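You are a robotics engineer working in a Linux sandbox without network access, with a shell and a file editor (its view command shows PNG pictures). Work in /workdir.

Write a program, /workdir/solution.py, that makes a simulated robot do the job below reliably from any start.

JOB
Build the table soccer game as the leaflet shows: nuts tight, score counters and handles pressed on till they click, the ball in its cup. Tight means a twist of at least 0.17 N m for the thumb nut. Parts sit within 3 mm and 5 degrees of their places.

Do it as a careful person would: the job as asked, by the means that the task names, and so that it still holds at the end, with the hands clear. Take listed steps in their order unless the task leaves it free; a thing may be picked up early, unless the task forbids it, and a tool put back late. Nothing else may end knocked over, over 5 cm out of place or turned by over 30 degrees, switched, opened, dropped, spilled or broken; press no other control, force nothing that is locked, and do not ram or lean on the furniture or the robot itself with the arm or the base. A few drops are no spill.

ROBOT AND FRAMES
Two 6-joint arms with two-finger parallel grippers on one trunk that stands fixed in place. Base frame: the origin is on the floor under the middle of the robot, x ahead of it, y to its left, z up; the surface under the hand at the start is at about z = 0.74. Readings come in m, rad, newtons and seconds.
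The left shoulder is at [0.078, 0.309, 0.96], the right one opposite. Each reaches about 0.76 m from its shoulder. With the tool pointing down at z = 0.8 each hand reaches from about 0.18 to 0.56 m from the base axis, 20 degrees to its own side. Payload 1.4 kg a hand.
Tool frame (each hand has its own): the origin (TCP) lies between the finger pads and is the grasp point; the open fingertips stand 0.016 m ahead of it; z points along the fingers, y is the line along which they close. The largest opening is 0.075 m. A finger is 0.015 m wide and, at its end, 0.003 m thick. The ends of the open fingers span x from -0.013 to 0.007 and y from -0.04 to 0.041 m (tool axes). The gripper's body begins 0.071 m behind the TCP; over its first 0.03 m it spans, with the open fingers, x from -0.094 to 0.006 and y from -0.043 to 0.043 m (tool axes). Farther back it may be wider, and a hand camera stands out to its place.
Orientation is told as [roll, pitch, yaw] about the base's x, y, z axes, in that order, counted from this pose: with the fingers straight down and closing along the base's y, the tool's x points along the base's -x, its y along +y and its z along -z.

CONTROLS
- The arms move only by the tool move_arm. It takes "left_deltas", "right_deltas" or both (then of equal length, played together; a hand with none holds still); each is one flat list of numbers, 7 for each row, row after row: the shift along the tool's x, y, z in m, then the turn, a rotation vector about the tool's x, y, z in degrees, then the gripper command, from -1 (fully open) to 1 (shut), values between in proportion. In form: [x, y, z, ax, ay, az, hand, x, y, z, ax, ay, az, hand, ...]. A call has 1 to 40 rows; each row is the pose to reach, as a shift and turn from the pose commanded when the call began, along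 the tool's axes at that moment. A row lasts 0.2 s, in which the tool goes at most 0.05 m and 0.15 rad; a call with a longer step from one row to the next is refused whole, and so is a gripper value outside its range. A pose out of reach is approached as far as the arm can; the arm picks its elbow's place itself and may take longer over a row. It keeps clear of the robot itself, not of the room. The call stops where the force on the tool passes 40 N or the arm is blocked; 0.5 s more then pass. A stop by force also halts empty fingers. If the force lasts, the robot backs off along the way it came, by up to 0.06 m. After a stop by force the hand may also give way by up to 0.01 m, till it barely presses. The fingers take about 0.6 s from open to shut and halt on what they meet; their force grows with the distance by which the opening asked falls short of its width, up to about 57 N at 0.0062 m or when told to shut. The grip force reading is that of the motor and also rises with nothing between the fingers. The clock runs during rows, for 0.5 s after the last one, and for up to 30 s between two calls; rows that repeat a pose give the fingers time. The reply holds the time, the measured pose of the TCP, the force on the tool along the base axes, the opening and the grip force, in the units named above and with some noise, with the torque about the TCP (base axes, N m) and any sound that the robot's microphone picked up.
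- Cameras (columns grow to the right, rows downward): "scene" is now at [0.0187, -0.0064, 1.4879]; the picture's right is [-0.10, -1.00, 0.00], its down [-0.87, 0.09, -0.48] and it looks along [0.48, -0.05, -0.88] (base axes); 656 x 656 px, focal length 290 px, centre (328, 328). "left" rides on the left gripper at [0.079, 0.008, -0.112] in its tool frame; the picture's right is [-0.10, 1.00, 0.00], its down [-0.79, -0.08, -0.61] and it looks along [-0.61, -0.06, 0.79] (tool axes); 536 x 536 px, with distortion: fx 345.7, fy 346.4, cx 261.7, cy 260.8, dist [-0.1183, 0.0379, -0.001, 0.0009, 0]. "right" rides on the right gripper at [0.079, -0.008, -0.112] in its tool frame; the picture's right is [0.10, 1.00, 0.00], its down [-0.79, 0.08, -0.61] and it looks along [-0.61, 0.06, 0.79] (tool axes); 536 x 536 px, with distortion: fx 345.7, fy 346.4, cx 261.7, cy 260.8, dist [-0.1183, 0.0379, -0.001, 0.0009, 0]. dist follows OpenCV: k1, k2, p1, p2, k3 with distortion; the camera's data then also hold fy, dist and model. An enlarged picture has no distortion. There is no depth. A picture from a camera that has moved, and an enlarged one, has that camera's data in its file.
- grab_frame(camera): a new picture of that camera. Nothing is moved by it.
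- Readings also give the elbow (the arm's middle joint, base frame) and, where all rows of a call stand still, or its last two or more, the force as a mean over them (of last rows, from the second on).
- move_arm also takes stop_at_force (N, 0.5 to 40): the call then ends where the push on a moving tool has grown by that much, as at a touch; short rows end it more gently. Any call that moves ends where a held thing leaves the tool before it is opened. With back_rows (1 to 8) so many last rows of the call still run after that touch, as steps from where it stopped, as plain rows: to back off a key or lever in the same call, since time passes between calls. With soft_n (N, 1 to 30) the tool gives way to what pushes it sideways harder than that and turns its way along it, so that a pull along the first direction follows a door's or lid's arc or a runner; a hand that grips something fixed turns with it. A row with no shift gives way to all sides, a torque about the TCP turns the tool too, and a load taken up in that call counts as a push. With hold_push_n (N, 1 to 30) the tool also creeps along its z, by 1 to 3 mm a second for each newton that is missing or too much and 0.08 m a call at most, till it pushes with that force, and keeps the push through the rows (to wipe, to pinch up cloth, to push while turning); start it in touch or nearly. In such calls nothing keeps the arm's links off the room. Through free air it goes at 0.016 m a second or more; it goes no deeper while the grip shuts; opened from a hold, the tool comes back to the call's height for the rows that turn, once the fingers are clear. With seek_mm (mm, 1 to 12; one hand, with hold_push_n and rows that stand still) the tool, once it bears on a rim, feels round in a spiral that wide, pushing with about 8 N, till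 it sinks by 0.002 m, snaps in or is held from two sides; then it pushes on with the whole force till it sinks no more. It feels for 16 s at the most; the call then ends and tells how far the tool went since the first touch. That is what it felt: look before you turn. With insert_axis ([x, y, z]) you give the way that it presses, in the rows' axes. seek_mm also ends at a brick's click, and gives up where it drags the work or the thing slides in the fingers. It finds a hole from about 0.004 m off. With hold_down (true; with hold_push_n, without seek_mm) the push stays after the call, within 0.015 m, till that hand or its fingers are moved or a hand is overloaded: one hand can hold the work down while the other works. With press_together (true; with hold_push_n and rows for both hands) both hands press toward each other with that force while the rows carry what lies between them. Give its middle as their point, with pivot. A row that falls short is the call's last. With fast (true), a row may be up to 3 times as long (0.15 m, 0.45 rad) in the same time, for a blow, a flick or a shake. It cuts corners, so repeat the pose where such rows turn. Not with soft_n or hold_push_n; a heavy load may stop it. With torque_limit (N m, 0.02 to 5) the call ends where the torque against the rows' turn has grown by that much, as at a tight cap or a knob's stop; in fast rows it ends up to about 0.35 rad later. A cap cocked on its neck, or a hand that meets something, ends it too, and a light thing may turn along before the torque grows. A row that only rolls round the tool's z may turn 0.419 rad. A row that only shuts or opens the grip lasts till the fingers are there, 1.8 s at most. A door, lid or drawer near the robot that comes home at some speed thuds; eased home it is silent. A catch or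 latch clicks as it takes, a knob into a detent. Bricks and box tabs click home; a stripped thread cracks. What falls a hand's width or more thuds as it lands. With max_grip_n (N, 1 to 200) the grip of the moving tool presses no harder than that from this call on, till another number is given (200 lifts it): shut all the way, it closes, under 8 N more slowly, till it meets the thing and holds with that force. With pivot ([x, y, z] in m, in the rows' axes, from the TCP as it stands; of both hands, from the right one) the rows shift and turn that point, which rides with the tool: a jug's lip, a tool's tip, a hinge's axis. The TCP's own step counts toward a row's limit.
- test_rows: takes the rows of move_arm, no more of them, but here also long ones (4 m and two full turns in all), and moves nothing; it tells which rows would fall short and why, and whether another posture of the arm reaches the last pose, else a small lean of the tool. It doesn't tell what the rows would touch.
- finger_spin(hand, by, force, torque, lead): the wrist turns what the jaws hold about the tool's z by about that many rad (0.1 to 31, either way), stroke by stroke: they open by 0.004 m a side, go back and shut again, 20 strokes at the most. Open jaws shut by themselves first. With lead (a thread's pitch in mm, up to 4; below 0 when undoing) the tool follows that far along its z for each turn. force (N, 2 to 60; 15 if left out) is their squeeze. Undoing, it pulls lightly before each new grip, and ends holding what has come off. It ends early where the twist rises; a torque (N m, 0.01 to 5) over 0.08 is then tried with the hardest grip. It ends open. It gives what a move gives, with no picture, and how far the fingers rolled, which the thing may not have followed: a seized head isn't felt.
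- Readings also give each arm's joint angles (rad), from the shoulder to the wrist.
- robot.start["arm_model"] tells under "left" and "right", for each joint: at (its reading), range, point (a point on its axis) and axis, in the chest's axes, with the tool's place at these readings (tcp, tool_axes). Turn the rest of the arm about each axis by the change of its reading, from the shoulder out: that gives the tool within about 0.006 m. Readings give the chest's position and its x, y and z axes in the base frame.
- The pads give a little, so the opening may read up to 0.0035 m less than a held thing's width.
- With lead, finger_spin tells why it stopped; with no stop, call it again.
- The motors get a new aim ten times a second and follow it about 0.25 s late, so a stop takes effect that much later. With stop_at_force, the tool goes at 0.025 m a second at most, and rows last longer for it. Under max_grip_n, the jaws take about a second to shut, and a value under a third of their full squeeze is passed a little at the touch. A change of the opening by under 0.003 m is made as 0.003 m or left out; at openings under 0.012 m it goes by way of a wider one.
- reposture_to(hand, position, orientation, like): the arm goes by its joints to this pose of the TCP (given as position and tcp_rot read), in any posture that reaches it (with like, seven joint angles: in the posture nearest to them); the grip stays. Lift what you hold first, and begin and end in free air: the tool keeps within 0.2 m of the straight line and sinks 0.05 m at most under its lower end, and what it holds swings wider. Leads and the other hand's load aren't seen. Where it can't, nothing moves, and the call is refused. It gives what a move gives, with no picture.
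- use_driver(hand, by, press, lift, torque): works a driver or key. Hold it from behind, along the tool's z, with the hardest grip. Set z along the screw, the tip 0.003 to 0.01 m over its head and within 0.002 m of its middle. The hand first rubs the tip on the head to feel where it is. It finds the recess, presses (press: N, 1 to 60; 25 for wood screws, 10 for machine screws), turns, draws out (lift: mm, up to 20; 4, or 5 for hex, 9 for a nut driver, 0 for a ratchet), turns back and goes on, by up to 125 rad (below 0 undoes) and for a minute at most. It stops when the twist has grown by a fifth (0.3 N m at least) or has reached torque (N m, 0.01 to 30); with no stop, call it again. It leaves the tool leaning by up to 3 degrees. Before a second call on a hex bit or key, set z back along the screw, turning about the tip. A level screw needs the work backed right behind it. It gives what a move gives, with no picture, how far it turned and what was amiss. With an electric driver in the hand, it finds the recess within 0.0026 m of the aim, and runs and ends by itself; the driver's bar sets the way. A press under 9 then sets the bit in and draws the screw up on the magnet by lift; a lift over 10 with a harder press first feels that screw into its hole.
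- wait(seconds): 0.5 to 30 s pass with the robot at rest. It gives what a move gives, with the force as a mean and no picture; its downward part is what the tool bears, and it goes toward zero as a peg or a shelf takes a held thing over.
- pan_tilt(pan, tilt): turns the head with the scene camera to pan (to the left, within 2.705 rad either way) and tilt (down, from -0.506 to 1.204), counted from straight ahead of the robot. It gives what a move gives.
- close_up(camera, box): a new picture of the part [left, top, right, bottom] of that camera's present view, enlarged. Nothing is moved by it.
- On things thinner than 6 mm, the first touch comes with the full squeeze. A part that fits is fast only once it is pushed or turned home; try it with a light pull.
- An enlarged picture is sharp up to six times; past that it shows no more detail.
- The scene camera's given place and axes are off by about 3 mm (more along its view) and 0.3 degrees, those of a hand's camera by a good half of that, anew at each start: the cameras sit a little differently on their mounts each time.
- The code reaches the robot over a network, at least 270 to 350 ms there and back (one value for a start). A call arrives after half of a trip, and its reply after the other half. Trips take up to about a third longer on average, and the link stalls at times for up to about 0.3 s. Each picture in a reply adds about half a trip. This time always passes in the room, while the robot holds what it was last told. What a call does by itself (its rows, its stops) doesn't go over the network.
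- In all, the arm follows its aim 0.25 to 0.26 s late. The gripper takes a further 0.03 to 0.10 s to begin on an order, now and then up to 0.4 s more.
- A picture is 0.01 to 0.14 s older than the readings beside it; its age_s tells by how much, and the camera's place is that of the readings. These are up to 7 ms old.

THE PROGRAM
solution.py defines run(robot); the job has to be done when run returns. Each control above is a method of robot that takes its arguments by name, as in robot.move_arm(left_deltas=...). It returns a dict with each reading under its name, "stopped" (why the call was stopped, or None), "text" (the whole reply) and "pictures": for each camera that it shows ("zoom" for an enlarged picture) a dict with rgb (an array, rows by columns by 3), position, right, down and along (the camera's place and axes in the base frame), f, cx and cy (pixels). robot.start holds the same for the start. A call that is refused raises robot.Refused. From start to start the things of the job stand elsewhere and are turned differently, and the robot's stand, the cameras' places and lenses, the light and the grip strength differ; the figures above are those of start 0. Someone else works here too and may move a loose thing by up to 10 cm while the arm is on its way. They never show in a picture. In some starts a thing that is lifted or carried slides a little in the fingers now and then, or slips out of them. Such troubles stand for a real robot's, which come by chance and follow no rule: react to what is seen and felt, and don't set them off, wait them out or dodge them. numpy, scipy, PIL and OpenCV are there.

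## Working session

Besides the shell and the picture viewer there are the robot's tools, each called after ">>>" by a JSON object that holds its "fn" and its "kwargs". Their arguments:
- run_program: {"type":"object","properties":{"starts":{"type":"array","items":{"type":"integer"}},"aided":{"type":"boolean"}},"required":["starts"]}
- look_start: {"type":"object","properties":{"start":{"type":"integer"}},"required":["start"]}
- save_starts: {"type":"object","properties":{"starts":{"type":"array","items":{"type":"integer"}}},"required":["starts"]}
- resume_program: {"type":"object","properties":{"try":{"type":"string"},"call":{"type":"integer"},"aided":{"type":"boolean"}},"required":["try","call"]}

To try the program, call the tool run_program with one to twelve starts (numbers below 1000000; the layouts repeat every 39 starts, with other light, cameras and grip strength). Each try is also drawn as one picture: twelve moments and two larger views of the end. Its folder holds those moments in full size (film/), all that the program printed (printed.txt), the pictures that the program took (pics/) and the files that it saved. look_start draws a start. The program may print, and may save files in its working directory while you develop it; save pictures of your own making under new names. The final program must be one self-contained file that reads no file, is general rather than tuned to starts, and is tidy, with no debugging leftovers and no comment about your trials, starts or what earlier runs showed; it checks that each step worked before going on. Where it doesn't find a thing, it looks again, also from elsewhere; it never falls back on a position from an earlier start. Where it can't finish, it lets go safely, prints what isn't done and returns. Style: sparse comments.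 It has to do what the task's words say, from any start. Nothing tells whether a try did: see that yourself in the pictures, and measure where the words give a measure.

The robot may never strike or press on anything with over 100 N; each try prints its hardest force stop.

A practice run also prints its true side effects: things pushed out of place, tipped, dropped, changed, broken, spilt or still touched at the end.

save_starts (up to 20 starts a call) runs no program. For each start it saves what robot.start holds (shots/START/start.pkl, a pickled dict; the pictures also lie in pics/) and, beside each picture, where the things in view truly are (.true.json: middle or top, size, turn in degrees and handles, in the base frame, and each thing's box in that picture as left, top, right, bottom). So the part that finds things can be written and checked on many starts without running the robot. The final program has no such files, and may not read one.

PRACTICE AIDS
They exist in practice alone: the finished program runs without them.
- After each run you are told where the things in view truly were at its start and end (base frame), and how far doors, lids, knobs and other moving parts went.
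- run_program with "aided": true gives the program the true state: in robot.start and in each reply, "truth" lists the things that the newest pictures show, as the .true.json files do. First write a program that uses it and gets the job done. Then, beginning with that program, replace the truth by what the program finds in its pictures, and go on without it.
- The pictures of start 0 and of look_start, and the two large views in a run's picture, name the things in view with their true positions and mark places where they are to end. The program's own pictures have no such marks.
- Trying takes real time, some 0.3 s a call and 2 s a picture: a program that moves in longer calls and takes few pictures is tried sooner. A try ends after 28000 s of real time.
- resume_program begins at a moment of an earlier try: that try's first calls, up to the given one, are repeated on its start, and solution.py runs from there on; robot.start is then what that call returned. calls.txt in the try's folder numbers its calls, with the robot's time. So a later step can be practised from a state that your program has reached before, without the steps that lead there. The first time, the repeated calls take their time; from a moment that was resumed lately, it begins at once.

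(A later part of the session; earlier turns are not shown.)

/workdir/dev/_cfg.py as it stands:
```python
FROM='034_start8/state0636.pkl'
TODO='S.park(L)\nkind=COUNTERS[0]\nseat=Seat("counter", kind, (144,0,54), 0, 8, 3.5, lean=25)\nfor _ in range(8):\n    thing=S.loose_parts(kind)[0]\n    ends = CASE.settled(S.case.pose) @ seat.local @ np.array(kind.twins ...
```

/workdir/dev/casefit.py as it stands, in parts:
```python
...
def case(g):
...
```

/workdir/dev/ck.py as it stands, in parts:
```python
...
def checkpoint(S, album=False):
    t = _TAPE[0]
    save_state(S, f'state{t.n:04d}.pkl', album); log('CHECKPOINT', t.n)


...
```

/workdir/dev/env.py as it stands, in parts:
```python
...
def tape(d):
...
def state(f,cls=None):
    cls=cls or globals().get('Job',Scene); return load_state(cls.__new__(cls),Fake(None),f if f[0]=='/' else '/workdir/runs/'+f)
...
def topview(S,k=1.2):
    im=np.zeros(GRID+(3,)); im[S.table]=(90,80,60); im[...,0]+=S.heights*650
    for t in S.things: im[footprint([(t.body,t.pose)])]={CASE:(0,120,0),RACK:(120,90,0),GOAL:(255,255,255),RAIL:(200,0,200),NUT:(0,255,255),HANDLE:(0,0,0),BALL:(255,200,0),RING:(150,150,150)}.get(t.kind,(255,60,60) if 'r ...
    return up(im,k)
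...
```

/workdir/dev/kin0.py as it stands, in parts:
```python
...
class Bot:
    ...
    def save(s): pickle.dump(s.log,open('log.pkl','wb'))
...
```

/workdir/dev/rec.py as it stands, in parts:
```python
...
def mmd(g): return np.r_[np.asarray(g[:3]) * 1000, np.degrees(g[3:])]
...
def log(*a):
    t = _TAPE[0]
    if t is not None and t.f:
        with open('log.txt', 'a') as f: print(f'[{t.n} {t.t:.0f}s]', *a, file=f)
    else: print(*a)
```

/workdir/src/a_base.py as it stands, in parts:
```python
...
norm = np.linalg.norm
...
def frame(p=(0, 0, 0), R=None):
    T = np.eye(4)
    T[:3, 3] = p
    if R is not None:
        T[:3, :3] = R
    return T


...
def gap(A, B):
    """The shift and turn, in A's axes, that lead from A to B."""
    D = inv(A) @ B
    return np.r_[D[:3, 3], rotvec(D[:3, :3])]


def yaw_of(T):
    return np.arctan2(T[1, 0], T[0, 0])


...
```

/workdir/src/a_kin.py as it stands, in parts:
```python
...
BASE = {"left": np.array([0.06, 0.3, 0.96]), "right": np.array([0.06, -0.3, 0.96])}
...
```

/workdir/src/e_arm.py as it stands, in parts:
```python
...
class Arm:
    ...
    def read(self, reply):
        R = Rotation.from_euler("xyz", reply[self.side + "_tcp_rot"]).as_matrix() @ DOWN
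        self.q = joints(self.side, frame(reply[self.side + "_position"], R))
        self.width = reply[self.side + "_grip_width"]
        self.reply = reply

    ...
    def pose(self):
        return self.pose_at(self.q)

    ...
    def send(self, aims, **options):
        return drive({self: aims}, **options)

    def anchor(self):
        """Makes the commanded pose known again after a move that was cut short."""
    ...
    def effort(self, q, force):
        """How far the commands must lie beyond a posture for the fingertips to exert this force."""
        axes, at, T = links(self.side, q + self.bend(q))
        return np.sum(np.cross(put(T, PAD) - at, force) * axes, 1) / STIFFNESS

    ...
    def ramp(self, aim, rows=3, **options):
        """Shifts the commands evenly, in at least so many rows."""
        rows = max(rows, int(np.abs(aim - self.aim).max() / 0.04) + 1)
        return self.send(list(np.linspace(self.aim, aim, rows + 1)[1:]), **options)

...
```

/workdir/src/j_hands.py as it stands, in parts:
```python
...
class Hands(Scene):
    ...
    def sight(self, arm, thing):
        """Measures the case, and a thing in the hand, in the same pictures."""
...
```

```bash
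cd /workdir && cat src/c_tints.py; for f in build.py rec.py ck.py x3.py go.py lg.sh fv.py tq.py env.py plot.py mont.py; do echo "--- $f"; cat dev/$f; done; ls runs/035_start8 runs/035_start8/pics | head -60
```

```text
# ---------------------------------------------------------------- colours, each from 0 to 1

WOOD = np.float32([170, 141, 109])


def above(x, level, soft):
    return np.clip((x - level) / soft + 0.5, 0, 1)


def below(x, level, soft):
    return above(level, x, soft)


def ratios(c):
    r, g, b = np.moveaxis(np.float32(c) + 6, -1, 0)
    return np.log(r / g), np.log(g / b), np.maximum(np.maximum(r, g), b) - 6


def green(c):
    rg, gb, light = ratios(c)
    return below(rg, -0.2, 0.1) * above(gb, 0.1, 0.1) * above(light, 35, 10)


def red(c):
    rg, gb, light = ratios(c)
    return above(rg, 0.65, 0.2) * above(rg - 2 * gb, 0.2, 0.2) * above(light, 55, 20)


def blue(c):
    rg, gb, light = ratios(c)
    return below(rg + gb, -0.4, 0.2) * below(gb, -0.2, 0.1) * above(light, 45, 20)


def dark(c):
    rg, gb, light = ratios(c)
    grey = below(np.abs(rg + gb), 0.3, 0.15) * below(np.abs(rg), 0.2, 0.1)
    return np.maximum(grey * below(light, 120, 30), below(light, 40, 16) * below(np.abs(rg), 0.3, 0.1))


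def white(c):
    rg, gb, light = ratios(c)
    return above(light, 115, 40) * below(np.abs(rg + gb), 0.26, 0.12) * below(np.abs(rg), 0.17, 0.08)


def brown(c):
    rg, gb, light = ratios(c)
    return above(rg - gb, 0.03, 0.07) * above(rg, 0.18, 0.08) * below(rg, 0.7, 0.2) * below(light, 148, 24)


def orange(c):
    rg, gb, light = ratios(c)
    return above(gb, 0.65, 0.25) * above(rg, 0.2, 0.1) * above(light, 120, 40)


def wood(c):
    rg, gb, light = ratios(c)
    hue = below(np.abs(rg - 0.17), 0.2, 0.05) * below(np.abs(gb - 0.24), 0.23, 0.05) * above(gb - rg, -0.06, 0.04)
    return hue * above(light, 85, 20)


def bare(raw, levelled):
    (rg, gb, light), (raw_rg, raw_gb, raw_light) = ratios(levelled), ratios(raw)
    return (np.abs(rg - 0.2) < 0.1) & (np.abs(gb - 0.28) < 0.15) & (light > 115) & (raw_rg + raw_gb > 0.23) & (raw_light > 90)


--- build.py
import sys,glob
src=''.join(open(f).read() for f in sorted(glob.glob('/workdir/src/*.py')))
for f in sys.argv[1:]: src+=open(f'/workdir/dev/{f}.py').read()
open('/workdir/solution.py','w').write(src)
compile(src,'solution.py','exec')
print(len(src.splitlines()),'lines')
--- rec.py


# ======================== dev recorder
import pickle, time as _time, traceback
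np.set_printoptions(precision=2, suppress=True, linewidth=190)


class Tape:
    def __init__(s, robot):
        s.r, s.start, s.Refused, s.n, s.t = robot, robot.start, robot.Refused, 0, 0.0
        s.f = getattr(robot, 'replay', False) is not True; s.k = 0
        s.keep('start', {}, robot.start); _TAPE[0] = s

    def keep(s, name, k, r, rgb=False):
        if s.f:
            if isinstance(r, dict):
                r = dict(r, pictures={c: {a: b for a, b in p.items() if a != 'rgb' or rgb} for c, p in r.get('pictures', {}).items()})
            with open(f'tape{s.k // 150:02d}.pkl', 'ab') as f: pickle.dump((name, k, r), f)
            s.k += 1

    def __getattr__(s, name):
        def call(**k):
            try:
                r = getattr(s.r, name)(**k)
            except s.Refused as e:
                s.keep(name, k, str(e)); log('REFUSED', name, e); raise
            s.n += 1; s.t = r.get('time', s.t); s.keep(name, k, r)
            if r.get('stopped'): log('STOPPED', name, r['stopped'])
            if 'out of reach' in r.get('text', ''): log([l for l in r['text'].split('\n') if 'out of reach' in l])
            for key in r:
                if 'sound' in key or 'heard' in key: log(key, r[key])
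            return r
        return call


def mmd(g): return np.r_[np.asarray(g[:3]) * 1000, np.degrees(g[3:])]
def truth(r, name): return [t for t in r.get('truth', []) if name in t['name']]
_TAPE = [None]
def log(*a):
    t = _TAPE[0]
    if t is not None and t.f:
        with open('log.txt', 'a') as f: print(f'[{t.n} {t.t:.0f}s]', *a, file=f)
    else: print(*a)
--- ck.py


# ======================== dev checkpoints
import os, sys
def _named():
    g = globals(); out = {}
    for k in [*LOOSE, *RODS, CASE, RACK]: out['K' + k.name] = k; out['B' + k.name] = k.body
    out['KFULL'] = FULL_RACK; out['BFULL'] = FULL_RACK.body
    for n in ('Thing', 'Scene', 'Arm', 'Calibration', 'View', 'Body', 'Hands', 'Planner', 'Job', 'Seat'):
        if n in g: out['C' + n] = g[n]
    return out
def save_state(S, name, album=False):
    ids = {id(v): k for k, v in _named().items()}; ids[id(S.left.robot)] = 'robot'
    class P(pickle.Pickler):
        def persistent_id(s, o): return ids.get(id(o))
    keep = S.album
    if not album: S.album = []
    with open(name, 'wb') as f: P(f).dump(S.__dict__)
    S.album = keep
def load_state(S, robot, name):
    names = dict(_named(), robot=robot)
    class U(pickle.Unpickler):
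        def persistent_load(s, k): return names[k]
    S.__dict__.update(U(open(name, 'rb')).load()); return S
def checkpoint(S, album=False):
    t = _TAPE[0]
    save_state(S, f'state{t.n:04d}.pkl', album); log('CHECKPOINT', t.n)


_measure = Hands.measure
def _logged_measure(self, thing, views, spread, T=None):
    T0 = thing.pose if T is None else T
    found = _measure(self, thing, views, spread, T)
    t = _TAPE[0]
    if t is not None and t.f:
        vs = []
        for v in views:
            new = not hasattr(v, 'vid')
            if new: v.vid = (t.n, id(v))
            vs.append(dict(vid=v.vid, pose=v.pose, f=v.f, centre=v.centre, width=v.arm.width, tool=v.arm.pose_at(v.q),
                           jpg=cv2.imencode('.jpg', v.image[..., ::-1], [1, 96])[1] if new else None))
        with open('fits.pkl', 'ab') as f:
            pickle.dump(dict(n=t.n, kind=thing.kind.name, views=vs, T0=T0, spread=spread, pose=found.pose, score=found.score,
                             others=[(o.kind.name, o.pose) for o in self.things if o is not thing]), f)
    return found
Hands.measure = _logged_measure
--- x3.py
def run(robot):
    robot = Tape(robot)
    S = Job(robot); S.survey(); checkpoint(S, True); S.bring_case(); checkpoint(S)
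    for seat in S.seats():
        S.mount(seat); checkpoint(S)
--- go.py
# go.py STATEFILE 'code' : builds a resume program
import sys,subprocess
open('/workdir/dev/_cfg.py','w').write(f"FROM={sys.argv[1]!r}\nTODO={sys.argv[2]!r}\n")
subprocess.run(['python3','/workdir/dev/build.py','rec','ck','_cfg','x7'])
--- lg.sh
#!/bin/bash
# lg.sh [run] [width] : log of the newest (or given) run without the fits
d=$(ls -d /workdir/runs/${1}*_start* | tail -1); echo $d; grep -v "  fit " $d/log.txt | cut -c1-${2:-170}
--- fv.py
# fv.py RUN size n[:kind[:view]] ... : overlays of logged fits (cyan result)
from env import *
F=fits(sys.argv[1]); ims=[]
for a in sys.argv[3:]:
    a=a.split(':')+['','']; rs=[r for r in F if r['n']==int(a[0])]
    r=[r for r in rs if a[1] in r['kind']][-1]; v=mkview(r['views'][int(a[2] or 0)])
    items=[(KINDS[r['kind']].body,r['pose'])]+[(CASE.body,q['pose']) for q in rs if q['kind']=='case' and r['kind']!='case'][-1:]
    im=draw(v,items,1.5); cv2.putText(im,f"{r['n']} {r['score']:.2f}",(5,25),0,.9,(255,255,0),2); ims.append(im)
mont(ims,max(1,1560//int(sys.argv[2])),int(sys.argv[2]))
--- tq.py
# tq.py RUN from to : print calls
from env import *
T=tape('/workdir/runs/'+sys.argv[1]); a,b=int(sys.argv[2]),int(sys.argv[3])
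for i in range(a,min(b+1,len(T))):
    n,k,r=T[i]
    if n=='close_up' or isinstance(r,str): print(i,n); continue
    for s in ('left','right'):
        if s+'_deltas' in k or k.get('hand')==s:
            d=np.reshape(k.get(s+'_deltas',np.zeros(7)),(-1,7))
            print(i,n[:6],s[0],len(d),'t %.1f'%r['time'],'d',d[-1,:3]*1000,d[-1,3:6],'q',np.degrees(np.array(r[s+'_joint angles'])[[0,1,3,4,5,6]]),'p',np.array(r[s+'_position'])*1000,'F',r[s+'_contact_force'],'w',r[s+'_grip_width'],{x:y for x,y in k.items() if 'deltas' not in x and x not in('like','position','orientation')} or '')
--- env.py
import sys,glob,json,pickle,os,time
sys.path.insert(0,'/workdir/dev')
from PIL import Image
from mont import mont
for _f in sorted(glob.glob('/workdir/src/*.py'))+['/workdir/dev/rec.py','/workdir/dev/ck.py']: exec(compile(open(_f).read(),_f,'exec'))
def tape(d):
    out=[]
    for g in sorted(glob.glob(d+'/tape*.pkl')):
        f=open(g,'rb')
        while True:
            try: out.append(pickle.load(f))
            except Exception: break
    for c,p in out[0][2]['pictures'].items():
        if os.path.exists(f'{d}/pics/000_{c}.png'): p['rgb']=np.array(Image.open(f'{d}/pics/000_{c}.png').convert('RGB'))
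    pics=iter(sorted((p for p in glob.glob(d+'/pics/*_zoom.png')),key=lambda p:int(os.path.basename(p).split('_')[0])))
    for name,k,r in out:
        if name=='close_up' and isinstance(r,dict): r['pictures']['zoom']['file']=next(pics,None)
    return out
def rgb(p): return dict(p,rgb=np.array(Image.open(p['file']).convert('RGB')))
class End(BaseException): pass
class Replay:
    replay=True
    class Refused(Exception): pass
    def __init__(s,d,stop=None): s.T=tape(d); s.start=s.T[0][2]; s.i=0; s.stop=stop; s.warned=False
    def __getattr__(s,name):
        def call(**k):
            s.i+=1
            if s.i>=len(s.T) or s.i==s.stop: raise End()
            n,k0,r=s.T[s.i]
            if n!=name: print('DIVERGED at',s.i,n,name); raise End()
            if isinstance(r,str): raise s.Refused(r)
            if n=='close_up': r=dict(r,pictures={'zoom':rgb(r['pictures']['zoom'])})
            return r
        return call
def draw(view,items,k=1):
    im=cv2.resize(view.image,None,fx=k,fy=k,interpolation=cv2.INTER_CUBIC)
    for n,(B,T) in enumerate(items):
        i,_=B.seen(put(inv(T),view.pose[:3,3])); i=i[put(inv(view.pose)@T,B.p[i])[:,2]>0.02]
        a=(view.pixels(put(T,B.p[i]-B.dir[i]*B.length[i,None]*.3))+.5)*k-.5; b=(view.pixels(put(T,B.p[i]+B.dir[i]*B.length[i,None]*.3))+.5)*k-.5
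        for p,q in zip(a,b):
            if np.abs(np.r_[p,q]).max()<5000: cv2.line(im,tuple((p*16).astype(int)),tuple((q*16).astype(int)),[(0,255,255),(255,0,255),(255,255,0)][n%3],1,cv2.LINE_AA,4)
    return im
class Fake:
    replay=True
    class Refused(Exception): pass
    def __init__(s,start): s.start=start
def state(f,cls=None):
    cls=cls or globals().get('Job',Scene); return load_state(cls.__new__(cls),Fake(None),f if f[0]=='/' else '/workdir/runs/'+f)
def up(m,k=1.2): return cv2.resize(np.ascontiguousarray(np.uint8(np.clip(m,0,255))[::-1,::-1]),None,fx=k,fy=k)
def topview(S,k=1.2):
    im=np.zeros(GRID+(3,)); im[S.table]=(90,80,60); im[...,0]+=S.heights*650
    for t in S.things: im[footprint([(t.body,t.pose)])]={CASE:(0,120,0),RACK:(120,90,0),GOAL:(255,255,255),RAIL:(200,0,200),NUT:(0,255,255),HANDLE:(0,0,0),BALL:(255,200,0),RING:(150,150,150)}.get(t.kind,(255,60,60) if 'red' in t.kind.name else (60,60,255))
    return up(im,k)
KINDS={k.name:k for k in (*LOOSE,*RODS,CASE,RACK)}
def fits(run):
    out=[]; jp={}; f=open(f'/workdir/runs/{run}/fits.pkl','rb')
    while True:
        try: r=pickle.load(f)
        except Exception: return out
        for v in r['views']: v['jpg']=jp.setdefault(v['vid'],v['jpg'])
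        out.append(r)
def mkview(d):
    v=View.__new__(View); v.image=np.ascontiguousarray(cv2.imdecode(d['jpg'],1)[...,::-1]); v.pose,v.f,v.centre=d['pose'],d['f'],d['centre']; v.size=np.array(v.image.shape[1::-1])
    v.screens=[(hand_at(round(d['width']/MM),False),inv(v.pose)@d['tool'],2*MM)]; return v
--- plot.py
import numpy as np, cv2
def scatter(x,y,c=None,size=(520,420),title='',extra=None,lims=None):
    im=np.full((size[1],size[0],3),255,np.uint8); x=np.asarray(x,float); y=np.asarray(y,float)
    x0,x1,y0,y1=lims or (x.min(),x.max(),y.min(),y.max()); dx=(x1-x0)*.05+1e-9; dy=(y1-y0)*.05+1e-9; x0-=dx;x1+=dx;y0-=dy;y1+=dy
    f=lambda a,b:(int(45+(a-x0)/(x1-x0)*(size[0]-50)),int(size[1]-25-(b-y0)/(y1-y0)*(size[1]-45)))
    def ticks(a,b):
        s=10**np.floor(np.log10((b-a)/4)); s*=[1,2,5,10][np.searchsorted([1.5,3.5,7.5],(b-a)/4/s*.8)]
        return np.arange(np.ceil(a/s),b/s)*s
    for t in ticks(x0,x1): cv2.line(im,f(t,y0),f(t,y1),(225,)*3); cv2.putText(im,'%.4g'%t,(f(t,y0)[0]-12,size[1]-8),0,.38,(0,0,0))
    for t in ticks(y0,y1): cv2.line(im,f(x0,t),f(x1,t),(225,)*3); cv2.putText(im,'%.4g'%t,(2,f(x0,t)[1]+3),0,.38,(0,0,0))
    if c is None: col=[(0,0,200)]*len(x)
    else:
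        c=np.asarray(c,float); col=cv2.applyColorMap(np.uint8((c-c.min())/(np.ptp(c)+1e-9)*255)[:,None],cv2.COLORMAP_JET)[:,0,::-1].tolist(); title+=' c[%.3g..%.3g]'%(c.min(),c.max())
    if extra is not None:
        for a,b in zip(*extra): cv2.circle(im,f(a,b),1,(120,120,120),-1)
    for a,b,k in zip(x,y,col): cv2.circle(im,f(a,b),3,k,-1,cv2.LINE_AA)
    cv2.putText(im,title,(45,14),0,.45,(0,0,0)); return im
def sheet(ims,n,f='/tmp/m.png'):
    ims=ims+[np.full_like(ims[0],255)]*(-len(ims)%n)
    cv2.imwrite(f,np.vstack([np.hstack(ims[i:i+n]) for i in range(0,len(ims),n)])[...,::-1])
--- mont.py
import sys
from PIL import Image, ImageDraw
def mont(files,cols=3,size=None,out='/tmp/m.png'):
    ims=[Image.open(f).convert('RGB') if isinstance(f,str) else Image.fromarray(f) for f in files]
    if size: ims=[im.resize((size,int(size*im.height/im.width)),Image.LANCZOS) for im in ims]
    w=max(i.width for i in ims);h=max(i.height for i in ims)
    W=Image.new('RGB',(w*min(cols,len(ims)),h*((len(ims)+cols-1)//cols)))
    for i,im in enumerate(ims):
        if isinstance(files[i],str): ImageDraw.Draw(im).text((3,3),files[i].split('/')[-1],fill=(255,255,0))
        W.paste(im,((i%cols)*w,(i//cols)*h))
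    W.save(out)
if __name__=='__main__':
    mont(sys.argv[3:],int(sys.argv[1]),int(sys.argv[2]) or None)
runs/035_start8:
calls.txt
film
film.png
fits.pkl
log.txt
pics
printed.txt
solution.py
state0652.pkl
state0662.pkl
state0670.pkl
state0684.pkl
tape00.pkl

runs/035_start8/pics:
702_zoom.json
702_zoom.png
707_zoom.json
707_zoom.png
710_zoom.json
710_zoom.png
715_zoom.json
715_zoom.png
722_zoom.json
722_zoom.png
725_zoom.json
725_zoom.png
730_zoom.json
730_zoom.png
731_zoom.json
731_zoom.png
733_zoom.json
733_zoom.png
734_zoom.json
734_zoom.png
736_zoom.json
736_zoom.png
737_zoom.json
737_zoom.png
747_zoom.json
747_zoom.png
748_zoom.json
748_zoom.png
752_zoom.json
752_zoom.png
```

```bash
cd /workdir && cat /tmp/code.py; sh dev/lg.sh 035 220 | tail -40; tail -32 runs/035_start8/calls.txt | cut -c1-200
```

```text
S.park(L)
kind=COUNTERS[0]
seat=Seat("counter", kind, (144,0,54), 0, 8, 3.5, lean=25)
for _ in range(8):
    thing=S.loose_parts(kind)[0]
    ends = CASE.settled(S.case.pose) @ seat.local @ np.array(kind.twins)
    hop=route(S.arms,S.room(thing),thing,(ends,np.zeros(len(ends))),S.stopovers(thing)[1],seat.lean)
    log('width',hop.width,hop.openings,hop.pose[2,:3])
    if S.take(thing,hop):
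        if hop.stop<0: break
        S.lay(thing,hop); checkpoint(S)
A=hop.arm
local = min((seat.local @ Q for Q in kind.twins), key=lambda local: norm(gap(S.case.pose @ local, hop.pose)))
S.travel(A, A.lifted(S.case.pose @ local @ inv(thing.local), seat.depth + 0.012))
checkpoint(S)
S.enter(thing,seat,local)
checkpoint(S)
log(A.strength(A.pose,-Z))
log(S.press({A:-Z},30))
S.sight(A,thing); log(mmd(gap(S.case.pose@local,thing.pose)))
thing.move(thing.pose,S.case); S.let_go(A,.03); S.look(A)
checkpoint(S)
/workdir/runs/035_start8
[637 1287s] route red score counter 2 hops 10.3 left 6 checks [265.  60.] tilts 38.0 25.0
[637 1287s] width 0.0708 [0.075, 0.075] [-0.45  0.    0.89]
[643 1305s]   hover [-1.08 -0.59  1.81  0.76 -0.48  0.04]
[644 1308s]   at grasp [-2.11 -5.34  0.89  1.7  -0.27 -0.79]
[646 1310s]   width 71.2 70.8 [-2.06 -4.76  0.84  1.61 -0.6  -0.73]
[649 1320s]   laid [ 0.18 -0.85  3.1   0.17 -0.42 -0.07]
[652 1324s] CHECKPOINT 652
[652 1324s] route red score counter 1 hops 2.0 right 2 checks [ 505.09 -128.42] tilts 0.0 0.0
[652 1324s] width 0.013800000000000002 [0.03, 0.03] [0. 0. 1.]
[658 1338s]   hover [ 0.15 -0.3  -2.16 -0.21 -0.26 -0.08]
[659 1342s]   at grasp [ 0.19 -0.11 -2.36 -0.13 -0.47 -0.02]
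[661 1343s]   width 13.0 13.8 [ 0.86 -0.77 -1.96 -0.14 -0.36  0.04]
[662 1352s] CHECKPOINT 662
[667 1356s]   peck 0 sunk -6.6 track [-0.45 -0.95  7.26] off [-0.6  -4.06 14.64 -0.13 -1.01 -0.03]
[670 1362s]   peck 1 sunk 5.6 track [-0.17  0.77 -5.7 ] off [0.17 0.42 2.36 0.21 0.64 0.24]
[670 1362s] CHECKPOINT 670
[670 1362s] 24.358163160720185
[671 1364s]   press 2.0 [(array([ 0.59, -0.92, -0.24]), [1.9, 0.9, 2.1])] 
[672 1366s]   press 4.0 [(array([ 0.5 , -1.82, -0.83]), [-0.2, 1.1, 4.4])] 
[673 1368s]   press 6.0 [(array([ 0.4 , -1.82, -1.24]), [0.5, -0.8, 5.4])] 
[674 1369s]   press 8.0 [(array([ 0.19, -1.12, -1.57]), [0.2, 0.4, 7.8])] 
[675 1371s]   press 10.0 [(array([-0.5 , -1.9 , -1.94]), [-2.8, 0.1, 8.2])] 
[676 1372s]   press 12.0 [(array([-0.1 , -2.01, -2.25]), [-3.2, -0.4, 11.5])] 
[677 1374s] STOPPED move_arm stopped in row 3 (right hand): the force on the tool passed its limit at 40 N (the readings are from after the stop); the commanded pose is now the measured one
[677 1374s]   press 14.0 [(array([ 1.28, -1.33,  0.29]), [1.2, 1.3, 0.0])] 
[678 1376s] False
[680 1376s] [-0.04  0.24  1.92  0.16  0.02  0.5 ]
[684 1381s] CHECKPOINT 684
653 1328.2 s move_arm
654 1333.2 s move_arm
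655 1333.5 s close_up
656 1335.1 s move_arm
657 1338.5 s move_arm
658 1338.8 s close_up
659 1341.5 s move_arm
660 1342.5 s move_arm
661 1343.4 s move_arm
662 1351.5 s move_arm
663 1351.8 s close_up
664 1352.2 s close_up
665 1356.1 s move_arm
666 1356.3 s close_up
667 1356.8 s close_up
668 1361.6 s move_arm
669 1361.9 s close_up
670 1362.3 s close_up
671 1364.4 s move_arm
672 1366.0 s move_arm
673 1367.6 s move_arm
674 1369.2 s move_arm
675 1370.8 s move_arm
676 1372.4 s move_arm
677 1373.7 s move_arm
678 1375.7 s move_arm
679 1376.0 s close_up
680 1376.4 s close_up
681 1378.1 s move_arm
682 1379.3 s move_arm
683 1381.0 s move_arm
684 1381.3 s close_up
```

```bash
cd /workdir/dev && cat x7.py; OMP_NUM_THREADS=1 python3 - <<'E'
from env import *
T=tape('/workdir/runs/035_start8')
for i,(n,k,r) in enumerate(T):
    if i>=33 and i<=43 and n=='move_arm':
        d=np.reshape(k.get('right_deltas',np.zeros(7)),(-1,7))
        print(i,len(d),'t %.1f'%r['time'],'d',d[-1,:3]*1000,d[-1,3:6],'q',np.degrees(np.array(r['right_joint angles'])[[0,1,3,4,5,6]]),'F',r['right_contact_force'],r['right_ft_torque'],r['right_grip_width'],r['right_grasp_force'])
        if r['stopped']: print(r['text'])
E
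cat ../runs/035_start8/printed.txt | tail -20; python3 mont.py 4 390 ../runs/035_start8/pics/{733,734,736,737,747,748,752}_zoom.png
```

```text
def run(robot):
    robot = Tape(robot)
    S = load_state(Job.__new__(Job), robot, '/workdir/runs/' + FROM)
    robot.n = int(FROM[-8:-4])
    old = {k: [s.thing for s in v] for k, v in S.__dict__.items() if isinstance(v, list) and v and isinstance(v[0], Seat)}
    S.lay_out()
    for k, v in old.items():
        for seat, thing in zip(getattr(S, k), v): seat.thing = thing
    try:
        exec(TODO, dict(globals(), S=S, L=S.left, R=S.right, robot=robot))
    except Exception:
        log(traceback.format_exc()); print(traceback.format_exc()[-600:])
35 4 t 1364.4 d [-4.64 -0.91 -0.35] [ 0.17 -0.78  0.27] q [ 17.59  51.68  66.52  62.62  92.59 100.5 ] F [1.9, 0.9, 2.1] [-0.13, -0.02, -0.01] 0.013 51.0
36 4 t 1366.0 d [-1.59 -3.14  7.25] [ 0.89 -0.64 -0.05] q [ 17.48  51.68  66.52  62.68  92.59 100.38] F [-0.2, 1.1, 4.4] [-0.19, -0.07, -0.05] 0.013 51.0
37 4 t 1367.6 d [-1.51 -3.15  7.58] [ 0.89 -0.64 -0.05] q [ 17.48  51.68  66.58  62.62  92.7  100.38] F [0.5, -0.8, 5.4] [-0.04, -0.04, -0.03] 0.013 50.9
38 4 t 1369.2 d [-1.47 -3.16  7.4 ] [ 0.89 -0.64 -0.06] q [ 17.59  51.68  66.58  62.51  92.82 100.38] F [0.2, 0.4, 7.8] [-0.07, -0.04, -0.04] 0.013 50.8
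39 4 t 1370.8 d [-1.42 -3.16  7.29] [ 0.89 -0.64 -0.07] q [ 17.59  51.51  67.09  62.22  92.82 100.38] F [-2.8, 0.1, 8.2] [-0.17, -0.05, -0.05] 0.013 50.7
40 4 t 1372.4 d [-1.36 -3.17  7.32] [ 0.89 -0.64 -0.08] q [ 17.48  51.62  67.09  62.11  92.82 100.38] F [-3.2, -0.4, 11.5] [-0.1, -0.08, -0.02] 0.013 50.8
41 4 t 1373.7 d [-1.31 -3.17  7.23] [ 0.89 -0.64 -0.09] q [ 17.42  51.22  67.21  61.82  92.42 100.38] F [1.2, 1.3, 0.0] [-0.03, -0.06, 0.05] 0.013 50.9
time: 1373.7
left_position: [0.2739, 0.4191, 0.9711]
left_tcp_rot: [-0.006, 0.016, 0.028]
left_contact_force: [-0.9, -0.3, -0.8]
left_ft_torque: [0.0, 0.06, -0.03]
left_grip_width: 0.0749
left_grasp_force: 0.0
left_joint angles: [-0.436, 0.063, 0.0, 1.799, 1.297, 1.573, -0.408]
left_elbow: [0.093, 0.3162, 1.2232]
right_position: [0.504, -0.1227, 0.8195]
right_tcp_rot: [0.003, -0.043, -1.449]
right_contact_force: [1.2, 1.3, 0.0]
right_ft_torque: [-0.03, -0.06, 0.05]
right_grip_width: 0.013
right_grasp_force: 50.9
right_joint angles: [0.304, 0.894, 0.0, 1.173, 1.079, 1.613, 1.752]
right_elbow: [0.2749, -0.232, 1.1249]
right joints allow a turn about the tool's z of: [0.175, -3.84]
chest position: [0.0, 0.0002, 0.9599]
chest axes: [[1.0, 0.0, 0.0], [0.0, 1.0, 0.0], [0.0, 0.0, 1.0]]
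stops so far: 1, the hardest at 40 N
stopped in row 3 (right hand): the force on the tool passed its limit at 40 N (the readings are from after the stop); the commanded pose is now the measured one
42 6 t 1375.7 d [0. 0. 0.] [0. 0. 0.] q [ 17.42  51.22  67.21  61.82  92.48 100.38] F [0.4, 0.3, 2.1] [-0.05, -0.01, -0.03] 0.013 51.0
```

View /tmp/m.png

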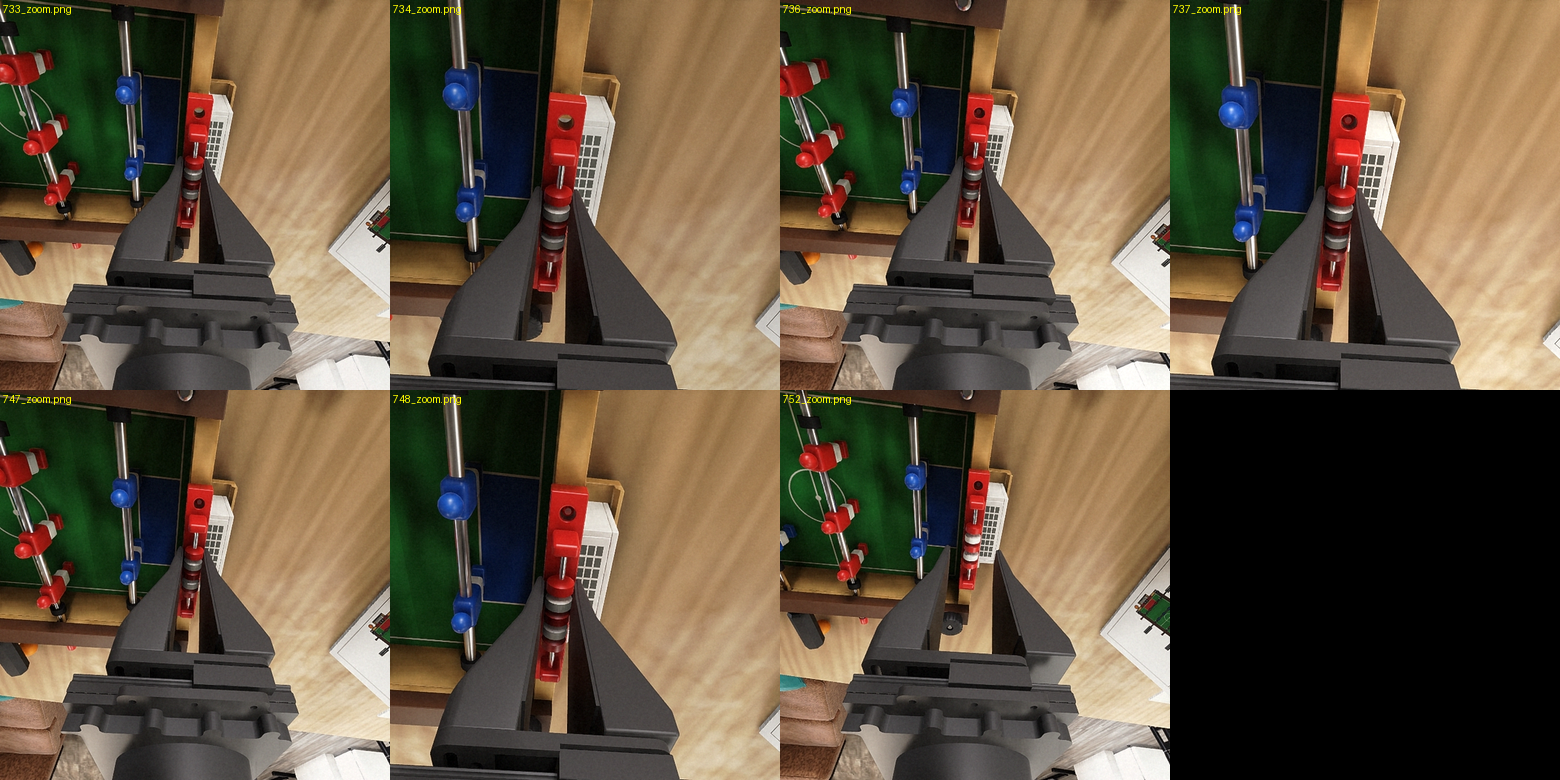

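```bash
cd /workdir && cat > /tmp/code.py <<'E'
A=R
thing=[t for t in S.things if t.base is A][0]
local=frame((0.144,0,0.058))
local=min((local@Q for Q in thing.kind.twins), key=lambda l: norm(gap(S.case.pose@l,thing.pose)))
for rep in range(2):
    T0=A.pose; q0=A.q
    if not A.exact: A.anchor()
    for f in [2,5,8,10,11,12,13,14,15,16,18,20,22,24]:
        ok=A.send(list(np.linspace(A.aim,q0+A.effort(q0,-Z*f),4)[[1,2,3,3]]))
        log(f,(A.pose-T0)[:3,3]*1000,A.reply['right_contact_force'],A.reply['right_ft_torque'],A.width,A.reply.get('heard'),np.degrees(A.aim-A.q))
        if not ok or A.reply.get('heard'): break
    A.ramp(A.q,5)
    S.sight(A,thing); log(mmd(gap(S.case.pose@local,thing.pose)))
    if A.reply.get('heard'): break
checkpoint(S)
T0=A.pose;q0=A.q
for f in [2,4,6]:
    A.send(list(np.linspace(A.aim,q0+A.effort(q0,Z*f),4)[[1,2,3,3]]))
    log('pull',f,(A.pose-T0)[:3,3]*1000,A.reply['right_contact_force'])
S.sight(A,thing); log(mmd(gap(S.case.pose@local,thing.pose)))
E
python3 dev/go.py 035_start8/state0670.pkl "$(cat /tmp/code.py)"
```

```text
1953 lines
```

>>> {"fn": "resume_program", "kwargs": {"try": "035_start8", "call": 670}}

```text
start 8: the program ran to its end; ended at 1419 s after 39 calls; force stops 0; side effects: kicker counter0 is still touched; picture: runs/036_start8/film.png
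truly, at the start (base frame, m): soccer game case middle [0.468, -0.149, 0.781], turned -88.0 degrees; red defense rod middle [0.456, 0.432, 0.776], turned -137.0 degrees; blue attack rod middle [0.484, 0.347, 0.776], turned -137.0 degrees; red attack rod middle [0.442, 0.475, 0.776], turned -137.0 degrees; blue defense rod middle [0.47, 0.39, 0.776], turned -137.0 degrees; goal middle [0.253, -0.159, 0.76], turned 83.0 degrees; side rail middle [0.435, 0.175, 0.746], turned -106.0 degrees; goal middle [0.528, -0.34, 0.76], turned 35.0 degrees; side rail middle [0.45, -0.435, 0.746], turned 83.0 degrees; small ball middle [0.34, -0.353, 0.751], turned -102.0 degrees; rod handle middle [0.285, 0.057, 0.75], turned -159.0 degrees; thumb nut middle [0.559, 0.001, 0.746], turned -71.0 degrees; rod handle middle [0.34, 0.075, 0.75], turned 0.0 degrees; thumb nut middle [0.344, -0.001, 0.746], turned -173.0 degrees; rod handle middle [0.404, 0.043, 0.75], turned -163.0 degrees; thumb nut middle [0.243, 0.141, 0.746], turned 106.0 degrees
truly, at the end (base frame, m): soccer game case middle [0.358, -0.153, 0.781], turned -80.0 degrees; red defense rod middle [0.259, -0.155, 0.785], turned -170.0 degrees; blue attack rod middle [0.326, -0.161, 0.785], turned 10.0 degrees; red attack rod middle [0.391, -0.134, 0.785], turned 30.0 degrees; blue defense rod middle [0.458, -0.138, 0.785], turned 88.0 degrees; goal middle [0.203, -0.181, 0.779], turned 100.0 degrees; side rail middle [0.374, -0.24, 0.804], turned 100.0 degrees; goal middle [0.51, -0.125, 0.774], turned -79.0 degrees; side rail middle [0.343, -0.064, 0.804], turned 100.0 degrees; small ball middle [0.34, -0.353, 0.751], turned -102.0 degrees; rod handle middle [0.351, -0.297, 0.794], turned 10.0 degrees; thumb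 nut middle [0.559, 0.001, 0.746], turned -71.0 degrees; rod handle middle [0.34, 0.075, 0.75], turned 0.0 degrees; thumb nut middle [0.505, -0.217, 0.816], turned 7.0 degrees; rod handle middle [0.404, 0.043, 0.75], turned -163.0 degrees; thumb nut middle [0.243, 0.141, 0.746], turned 106.0 degrees
```

```bash
cd /workdir && sh dev/lg.sh "" 200
```

```text
/workdir/runs/036_start8
[671 1364s] 2 [ 0.2  -1.3  -0.41] [1.6, 0.7, 2.5] [-0.1, 0.03, -0.05] 0.013 None [ 0.15  0.8  -0.04  0.29 -0.45  0.19]
[672 1366s] 5 [ 0.01 -1.6  -0.92] [1.2, 0.3, 5.1] [-0.13, -0.02, -0.02] 0.013 None [ 0.15  1.66  0.61  0.15 -1.05  0.07]
[673 1367s] 8 [-0.5  -1.39 -1.54] [0.1, -0.6, 6.9] [-0.07, -0.08, -0.04] 0.013 None [ 0.07  2.66  0.95  0.28 -1.63  0.02]
[674 1369s] 10 [-0.8  -0.3  -1.96] [-1.3, -0.5, 9.7] [0.15, -0.06, 0.1] 0.013 None [-0.11  3.24  1.35  0.27 -1.99  0.14]
[675 1371s] 11 [-0.2  -1.89 -1.85] [1.8, 0.6, 10.8] [-0.12, -0.08, -0.05] 0.013 None [ 0.1   3.57  1.54  0.25 -2.22  0.04]
[676 1372s] 12 [-0.3  -1.59 -2.05] [0.8, -0.1, 12.7] [-0.06, -0.03, -0.06] 0.013 None [ 0.06  3.88  1.69  0.29 -2.45  0.08]
[677 1374s] 13 [-0.39 -1.69 -2.15] [0.8, 0.4, 13.1] [-0.07, -0.07, -0.03] 0.013 None [ 0.07  4.11  2.02  0.11 -2.7   0.06]
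[678 1375s] 14 [-0.29 -2.09 -2.25] [1.2, 1.3, 13.4] [-0.1, -0.06, -0.1] 0.013 None [ 0.12  4.43  2.17  0.14 -2.93  0.01]
[679 1377s] 15 [-0.49 -1.89 -2.75] [-1.2, -0.9, 13.4] [-0.05, -0.07, -0.04] 0.013 None [ 0.09  4.75  2.23  0.25 -3.16  0.03]
[680 1379s] 16 [-0.49 -2.19 -2.85] [-1.3, -0.4, 15.0] [-0.05, -0.08, -0.05] 0.013 None [ 0.11  5.02  2.49  0.16 -3.35  0.01]
[681 1380s] 18 [-0.49 -2.49 -3.05] [-0.6, -0.2, 16.2] [-0.07, -0.12, -0.07] 0.013 None [ 0.15  5.68  2.77  0.21 -3.81 -0.03]
[682 1382s] 20 [-0.59 -2.58 -3.45] [-0.6, -0.2, 19.1] [-0.11, -0.13, -0.04] 0.013 None [ 0.15  6.35  3.    0.31 -4.27  0.01]
[683 1383s] 22 [-0.69 -2.88 -3.76] [-1.7, -0.1, 19.4] [-0.05, -0.14, -0.08] 0.013 None [ 0.15  6.87  3.53  0.13 -4.64 -0.04]
[684 1385s] 24 [-0.88 -2.58 -4.06] [-1.2, -0.1, 21.8] [0.05, -0.12, 0.0] 0.013 None [ 0.12  7.4   4.02 -0.02 -5.12 -0.01]
[687 1387s] [-0.4   0.8   1.68  0.17  0.59  0.26]
[688 1389s] 2 [ 0.25 -0.05  0.27] [1.5, 0.4, 3.1] [-0.09, -0.01, 0.02] 0.013 None [ 0.03  0.57  0.54 -0.17 -0.5   0.02]
[689 1391s] 5 [ 0.15 -0.34 -0.24] [0.1, 0.6, 5.1] [-0.14, 0.01, -0.04] 0.013 None [ 0.02  1.54  0.97 -0.1  -1.08  0.02]
[690 1393s] 8 [ 0.05 -0.84 -0.85] [-1.2, 0.4, 6.6] [-0.08, -0.03, -0.05] 0.013 None [ 0.04  2.46  1.47 -0.12 -1.66 -0.01]
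[691 1394s] 10 [-0.54 -0.04 -1.56] [-3.7, -1.0, 9.8] [0.04, -0.09, 0.09] 0.013 None [-0.07  3.01  1.83 -0.16 -2.14  0.03]
[692 1396s] 11 [ 0.06 -0.84 -1.45] [-0.6, -0.9, 8.9] [-0.04, -0.06, 0.02] 0.013 None [ 0.05  3.26  2.16 -0.24 -2.37 -0.03]
[693 1397s] 12 [ 0.35 -1.05 -1.56] [1.6, 0.0, 11.9] [-0.09, -0.06, 0.0] 0.013 None [ 0.07  3.65  2.2  -0.06 -2.58 -0.06]
[694 1399s] 13 [ 0.15 -1.24 -1.85] [-1.6, 0.7, 13.3] [-0.05, -0.06, -0.01] 0.013 None [ 0.09  4.02  2.22  0.04 -2.81 -0.09]
[695 1401s] 14 [ 0.15 -1.25 -1.95] [1.4, 0.3, 15.2] [-0.1, -0.08, -0.06] 0.013 None [ 0.09  4.4   2.27  0.17 -3.02 -0.09]
[696 1402s] 15 [-0.35 -0.74 -1.87] [-0.8, -0.6, 13.9] [-0.05, -0.08, -0.06] 0.013 None [-0.02  4.66  2.59 -0.07 -3.16 -0.03]
[697 1404s] 16 [-0.35 -0.64 -1.97] [0.4, 0.8, 16.1] [-0.02, -0.07, -0.07] 0.013 None [-0.03  4.97  2.77 -0.06 -3.39 -0.03]
[698 1405s] 18 [-0.64 -1.23 -2.36] [-1.8, -0.3, 14.6] [-0.08, -0.13, -0.05] 0.013 None [ 0.03  5.65  2.96  0.   -3.86 -0.1 ]
[699 1407s] 20 [-0.33 -1.53 -2.75] [-2.5, 0.0, 18.5] [-0.09, -0.11, -0.05] 0.013 None [ 0.1   6.11  3.55 -0.16 -4.39 -0.12]
[700 1408s] 22 [-0.44 -1.63 -3.06] [-0.4, -0.4, 20.9] [-0.06, -0.11, -0.05] 0.013 None [ 0.07  6.75  3.86 -0.15 -4.74 -0.09]
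[701 1410s] 24 [-1.31 -1.81 -4.05] [0.7, -0.9, 22.4] [0.11, -0.09, 0.05] 0.013 None [ 0.08  7.26  4.23 -0.32 -5.25 -0.1 ]
[704 1412s] [-0.49  0.65  1.73  0.11  0.95  0.21]
[704 1412s] CHECKPOINT 704
[705 1414s] pull 2 [0.13 0.93 1.02] [-0.8, 0.1, 0.1]
[706 1416s] pull 4 [0.43 1.22 1.54] [-0.1, -0.7, -1.5]
[707 1418s] pull 6 [1.21 1.41 5.16] [-0.2, -0.2, -1.4]
[709 1418s] [0.33 0.95 5.71 0.48 0.57 0.35]
```

```bash
cd /workdir && cat > /tmp/code.py <<'E'
A=R
thing=[t for t in S.things if t.base is A][0]
local=frame((0.144,0,0.058))
local=min((local@Q for Q in thing.kind.twins), key=lambda l: norm(gap(S.case.pose@l,thing.pose)))
T0=A.pose; q0=A.q
A.send(list(np.linspace(A.aim,q0+A.effort(q0,-Z*20),12)[1:]))
log((A.pose-T0)[:3,3]*1000,A.reply['right_contact_force'])
r=robot.move_arm(right_deltas=[0,0,0,0,0,0,1]*25,hold_push_n=30); A.read(r)
log((A.pose-T0)[:3,3]*1000,r['text'][-900:])
r=robot.move_arm(right_deltas=[0,0,0,0,0,0,1]*2); A.read(r)
log((A.pose-T0)[:3,3]*1000,A.reply['right_contact_force'])
A.anchor()
S.sight(A,thing); log(mmd(gap(S.case.pose@local,thing.pose)))
E
python3 dev/go.py 036_start8/state0704.pkl "$(cat /tmp/code.py)"
```

```text
1953 lines
```

>>> {"fn": "resume_program", "kwargs": {"try": "036_start8", "call": 704}}

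```text
start 8: the program ran to its end; ended at 1425 s after 6 calls; force stops 0; side effects: kicker counter0 is still touched; picture: runs/037_start8/film.png
truly, at the start (base frame, m): soccer game case middle [0.468, -0.149, 0.781], turned -88.0 degrees; red defense rod middle [0.456, 0.432, 0.776], turned -137.0 degrees; blue attack rod middle [0.484, 0.347, 0.776], turned -137.0 degrees; red attack rod middle [0.442, 0.475, 0.776], turned -137.0 degrees; blue defense rod middle [0.47, 0.39, 0.776], turned -137.0 degrees; goal middle [0.253, -0.159, 0.76], turned 83.0 degrees; side rail middle [0.435, 0.175, 0.746], turned -106.0 degrees; goal middle [0.528, -0.34, 0.76], turned 35.0 degrees; side rail middle [0.45, -0.435, 0.746], turned 83.0 degrees; small ball middle [0.34, -0.353, 0.751], turned -102.0 degrees; rod handle middle [0.285, 0.057, 0.75], turned -159.0 degrees; thumb nut middle [0.559, 0.001, 0.746], turned -71.0 degrees; rod handle middle [0.34, 0.075, 0.75], turned 0.0 degrees; thumb nut middle [0.344, -0.001, 0.746], turned -173.0 degrees; rod handle middle [0.404, 0.043, 0.75], turned -163.0 degrees; thumb nut middle [0.243, 0.141, 0.746], turned 106.0 degrees
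truly, at the end (base frame, m): soccer game case middle [0.358, -0.153, 0.781], turned -80.0 degrees; red defense rod middle [0.259, -0.155, 0.785], turned -170.0 degrees; blue attack rod middle [0.326, -0.161, 0.785], turned 10.0 degrees; red attack rod middle [0.391, -0.134, 0.785], turned -6.0 degrees; blue defense rod middle [0.458, -0.138, 0.785], turned -3.0 degrees; goal middle [0.203, -0.181, 0.779], turned 100.0 degrees; side rail middle [0.374, -0.24, 0.804], turned 100.0 degrees; goal middle [0.51, -0.125, 0.774], turned -79.0 degrees; side rail middle [0.343, -0.064, 0.804], turned 100.0 degrees; small ball middle [0.34, -0.353, 0.751], turned -102.0 degrees; rod handle middle [0.351, -0.297, 0.794], turned 10.0 degrees; thumb nut middle [0.559, 0.001, 0.746], turned -71.0 degrees; rod handle middle [0.34, 0.075, 0.75], turned 0.0 degrees; thumb nut middle [0.505, -0.217, 0.816], turned 7.0 degrees; rod handle middle [0.404, 0.043, 0.75], turned -163.0 degrees; thumb nut middle [0.243, 0.141, 0.746], turned 106.0 degrees
```

```bash
cd /workdir && sh dev/lg.sh "" 400
```

```text
/workdir/runs/037_start8
[705 1416s] [-0.47 -1.15 -2.72] [0.3, 0.8, 19.4]
[706 1422s] [ -3.51  -2.32 -10.07] time: 1421.5
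left_position: [0.2735, 0.42, 0.9712]
left_tcp_rot: [-0.004, 0.014, 0.028]
left_contact_force: [0.7, -0.6, 0.1]
left_mean force: [0.58, 0.22, 0.12]
left_ft_torque: [0.01, 0.01, 0.01]
left_grip_width: 0.0749
left_grasp_force: 0.0
left_joint angles: [-0.438, 0.061, 0.0, 1.801, 1.293, 1.574, -0.41]
left_elbow: [0.0931, 0.315, 1.2242]
right_position: [0.4992, -0.1258, 0.8084]
right_tcp_rot: [-0.016, -0.051, -1.45]
right_contact_force: [-2.6, 0.8, 30.0]
right_mean force: [-0.66, 0.84, 27.92]
right_ft_torque: [-0.52, 0.15, -0.17]
right_grip_width: 0.013
right_grasp_force: 51.6
right_joint angles: [0.302, 0.904, 0.0, 1.199, 1.063, 1.618, 1.752]
right_elbow: [0.277, -0.2321, 1.123]
right joints allow a turn about the tool's z of: [0.175, -3.84]
chest position: [-0.0005, 0.0003, 0.9599]
chest axes: [[1.0, 0.0, 0.0006], [0.0, 1.0, -0.0001], [-0.0006, 0.0001, 1.0]]
[707 1423s] [ -3.51  -2.32 -10.07] [-1.6, 0.1, 30.0]
[710 1424s] [-0.45  0.69  2.    0.16 -0.46  0.4 ]
```

```bash
cd /workdir/dev && OMP_NUM_THREADS=1 python3 - <<'E'
from env import *
S=state('034_start8/state0636.pkl')
for t in S.things: print(t.kind.name,t.pose[:3,3]*1000,np.degrees(yaw_of(t.pose)).round(),[round(1000*norm(t.pose[:2,3]-b[:2])) for b in BASE.values()], t.base is not None)
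Image.fromarray(topview(S,1.6)).save('/tmp/m.png')
E
cat /workdir/runs/037_start8/printed.txt; ls /workdir/start0 /workdir/shots/0 /workdir/shots/0/pics; cat /workdir/shots/0/pics/000_scene.true.json | head -c 1500
```

```text
case [ 363.13 -152.62  739.98] 10.0 [545, 337] False
rack [481.55 416.13 740.  ] 108.0 [437, 831] False
blue attack rod [ 327.36 -147.25  793.84] -170.0 [521, 308] True
blue defense rod [ 461.75 -136.71  793.61] -170.0 [593, 434] True
red defense rod [ 265.32 -168.78  794.4 ] 10.0 [512, 244] True
red attack rod [ 397.42 -146.74  794.58] 10.0 [560, 371] True
handle [343.93  75.12 750.01] -0.0 [362, 470] False
ring [ 461.03 -315.93  745.  ] -0.0 [735, 401] False
handle [407.28  43.45 750.01] 16.0 [432, 488] False
handle [460.31  62.38 750.01] -4.0 [466, 540] False
thumb nut [562.89  -0.89 746.  ] 0.0 [586, 585] False
thumb nut [ 508.26 -217.76  816.71] 130.0 [685, 456] True
handle [ 354.79 -297.45  795.67] -170.0 [666, 295] True
thumb nut [245.54 142.17 746.  ] -0.0 [244, 480] False
side rail [348.16 -64.09 802.78] -170.0 [464, 372] True
side rail [ 377.13 -240.3   805.06] 10.0 [626, 323] True
red score counter [542.32  52.01 746.9 ] 84.0 [542, 597] False
ball [ 341.46 -354.09  750.83] 0.0 [712, 287] False
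thumb nut [640.44 243.72 746.  ] 0.0 [583, 795] False
goal [ 211.03 -176.98  773.47] -170.0 [500, 195] True
blue score counter [629.79  59.16 746.9 ] 25.0 [619, 674] False
goal [ 514.59 -126.1   773.58] 10.0 [623, 487] True
/workdir/shots/0:
pics
start.pkl

/workdir/shots/0/pics:
000_left.json
000_left.png
000_left.true.json
000_right.json
000_right.png
000_right.true.json
000_scene.json
000_scene.png
000_scene.true.json

/workdir/start0:
pics
{"time_s": 0.0, "things": [{"name": "soccer game case", "centre": [0.509, -0.195, 0.781], "size": [0.19, 0.351, 0.082], "yaw": -90.0, "tilt": 0, "foot_top_z": [0.74, 0.821], "box": [337, 250, 420, 352]}, {"name": "red defense rod", "centre": [0.52, 0.379, 0.776], "size": [0.054, 0.011, 0.272], "yaw": -87.0, "tilt": 90, "foot_top_z": [0.749, 0.803], "box": [166, 268, 189, 349]}, {"name": "blue attack rod", "centre": [0.514, 0.289, 0.776], "size": [0.054, 0.011, 0.272], "yaw": -95.0, "tilt": 90, "foot_top_z": [0.749, 0.803], "box": [200, 268, 218, 348]}, {"name": "red attack rod", "centre": [0.524, 0.424, 0.776], "size": [0.054, 0.011, 0.272], "yaw": -95.0, "tilt": 90, "foot_top_z": [0.749, 0.803], "box": [149, 269, 174, 349]}, {"name": "blue defense rod", "centre": [0.517, 0.334, 0.776], "size": [0.054, 0.011, 0.272], "yaw": -87.0, "tilt": 90, "foot_top_z": [0.749, 0.803], "box": [183, 268, 203, 348]}, {"name": "goal", "centre": [0.298, -0.094, 0.76], "size": [0.072, 0.03, 0.04], "yaw": 92.0, "tilt": 0, "foot_top_z": [0.74, 0.78], "box": [337, 356, 364, 374]}, {"name": "side rail", "centre": [0.505, -0.058, 0.746], "size": [0.018, 0.3, 0.012], "yaw": -95.0, "tilt": 0, "foot_top_z": [0.74, 0.752], "box": [325, 266, 333, 350]}, {"name": "goal", "centre": [0.376, -0.514, 0.76], "size": [0.072, 0.03, 0.04], "yaw": 162.0, "tilt": 0, "foot_top_z":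 [0.74, 0.78], "box": [482, 312, 501, 340]}, {"name": "side rail", "centre": [0.504, -0.417, 0.746], "size": [0.018, 0.3, 0.012], "yaw": -
```

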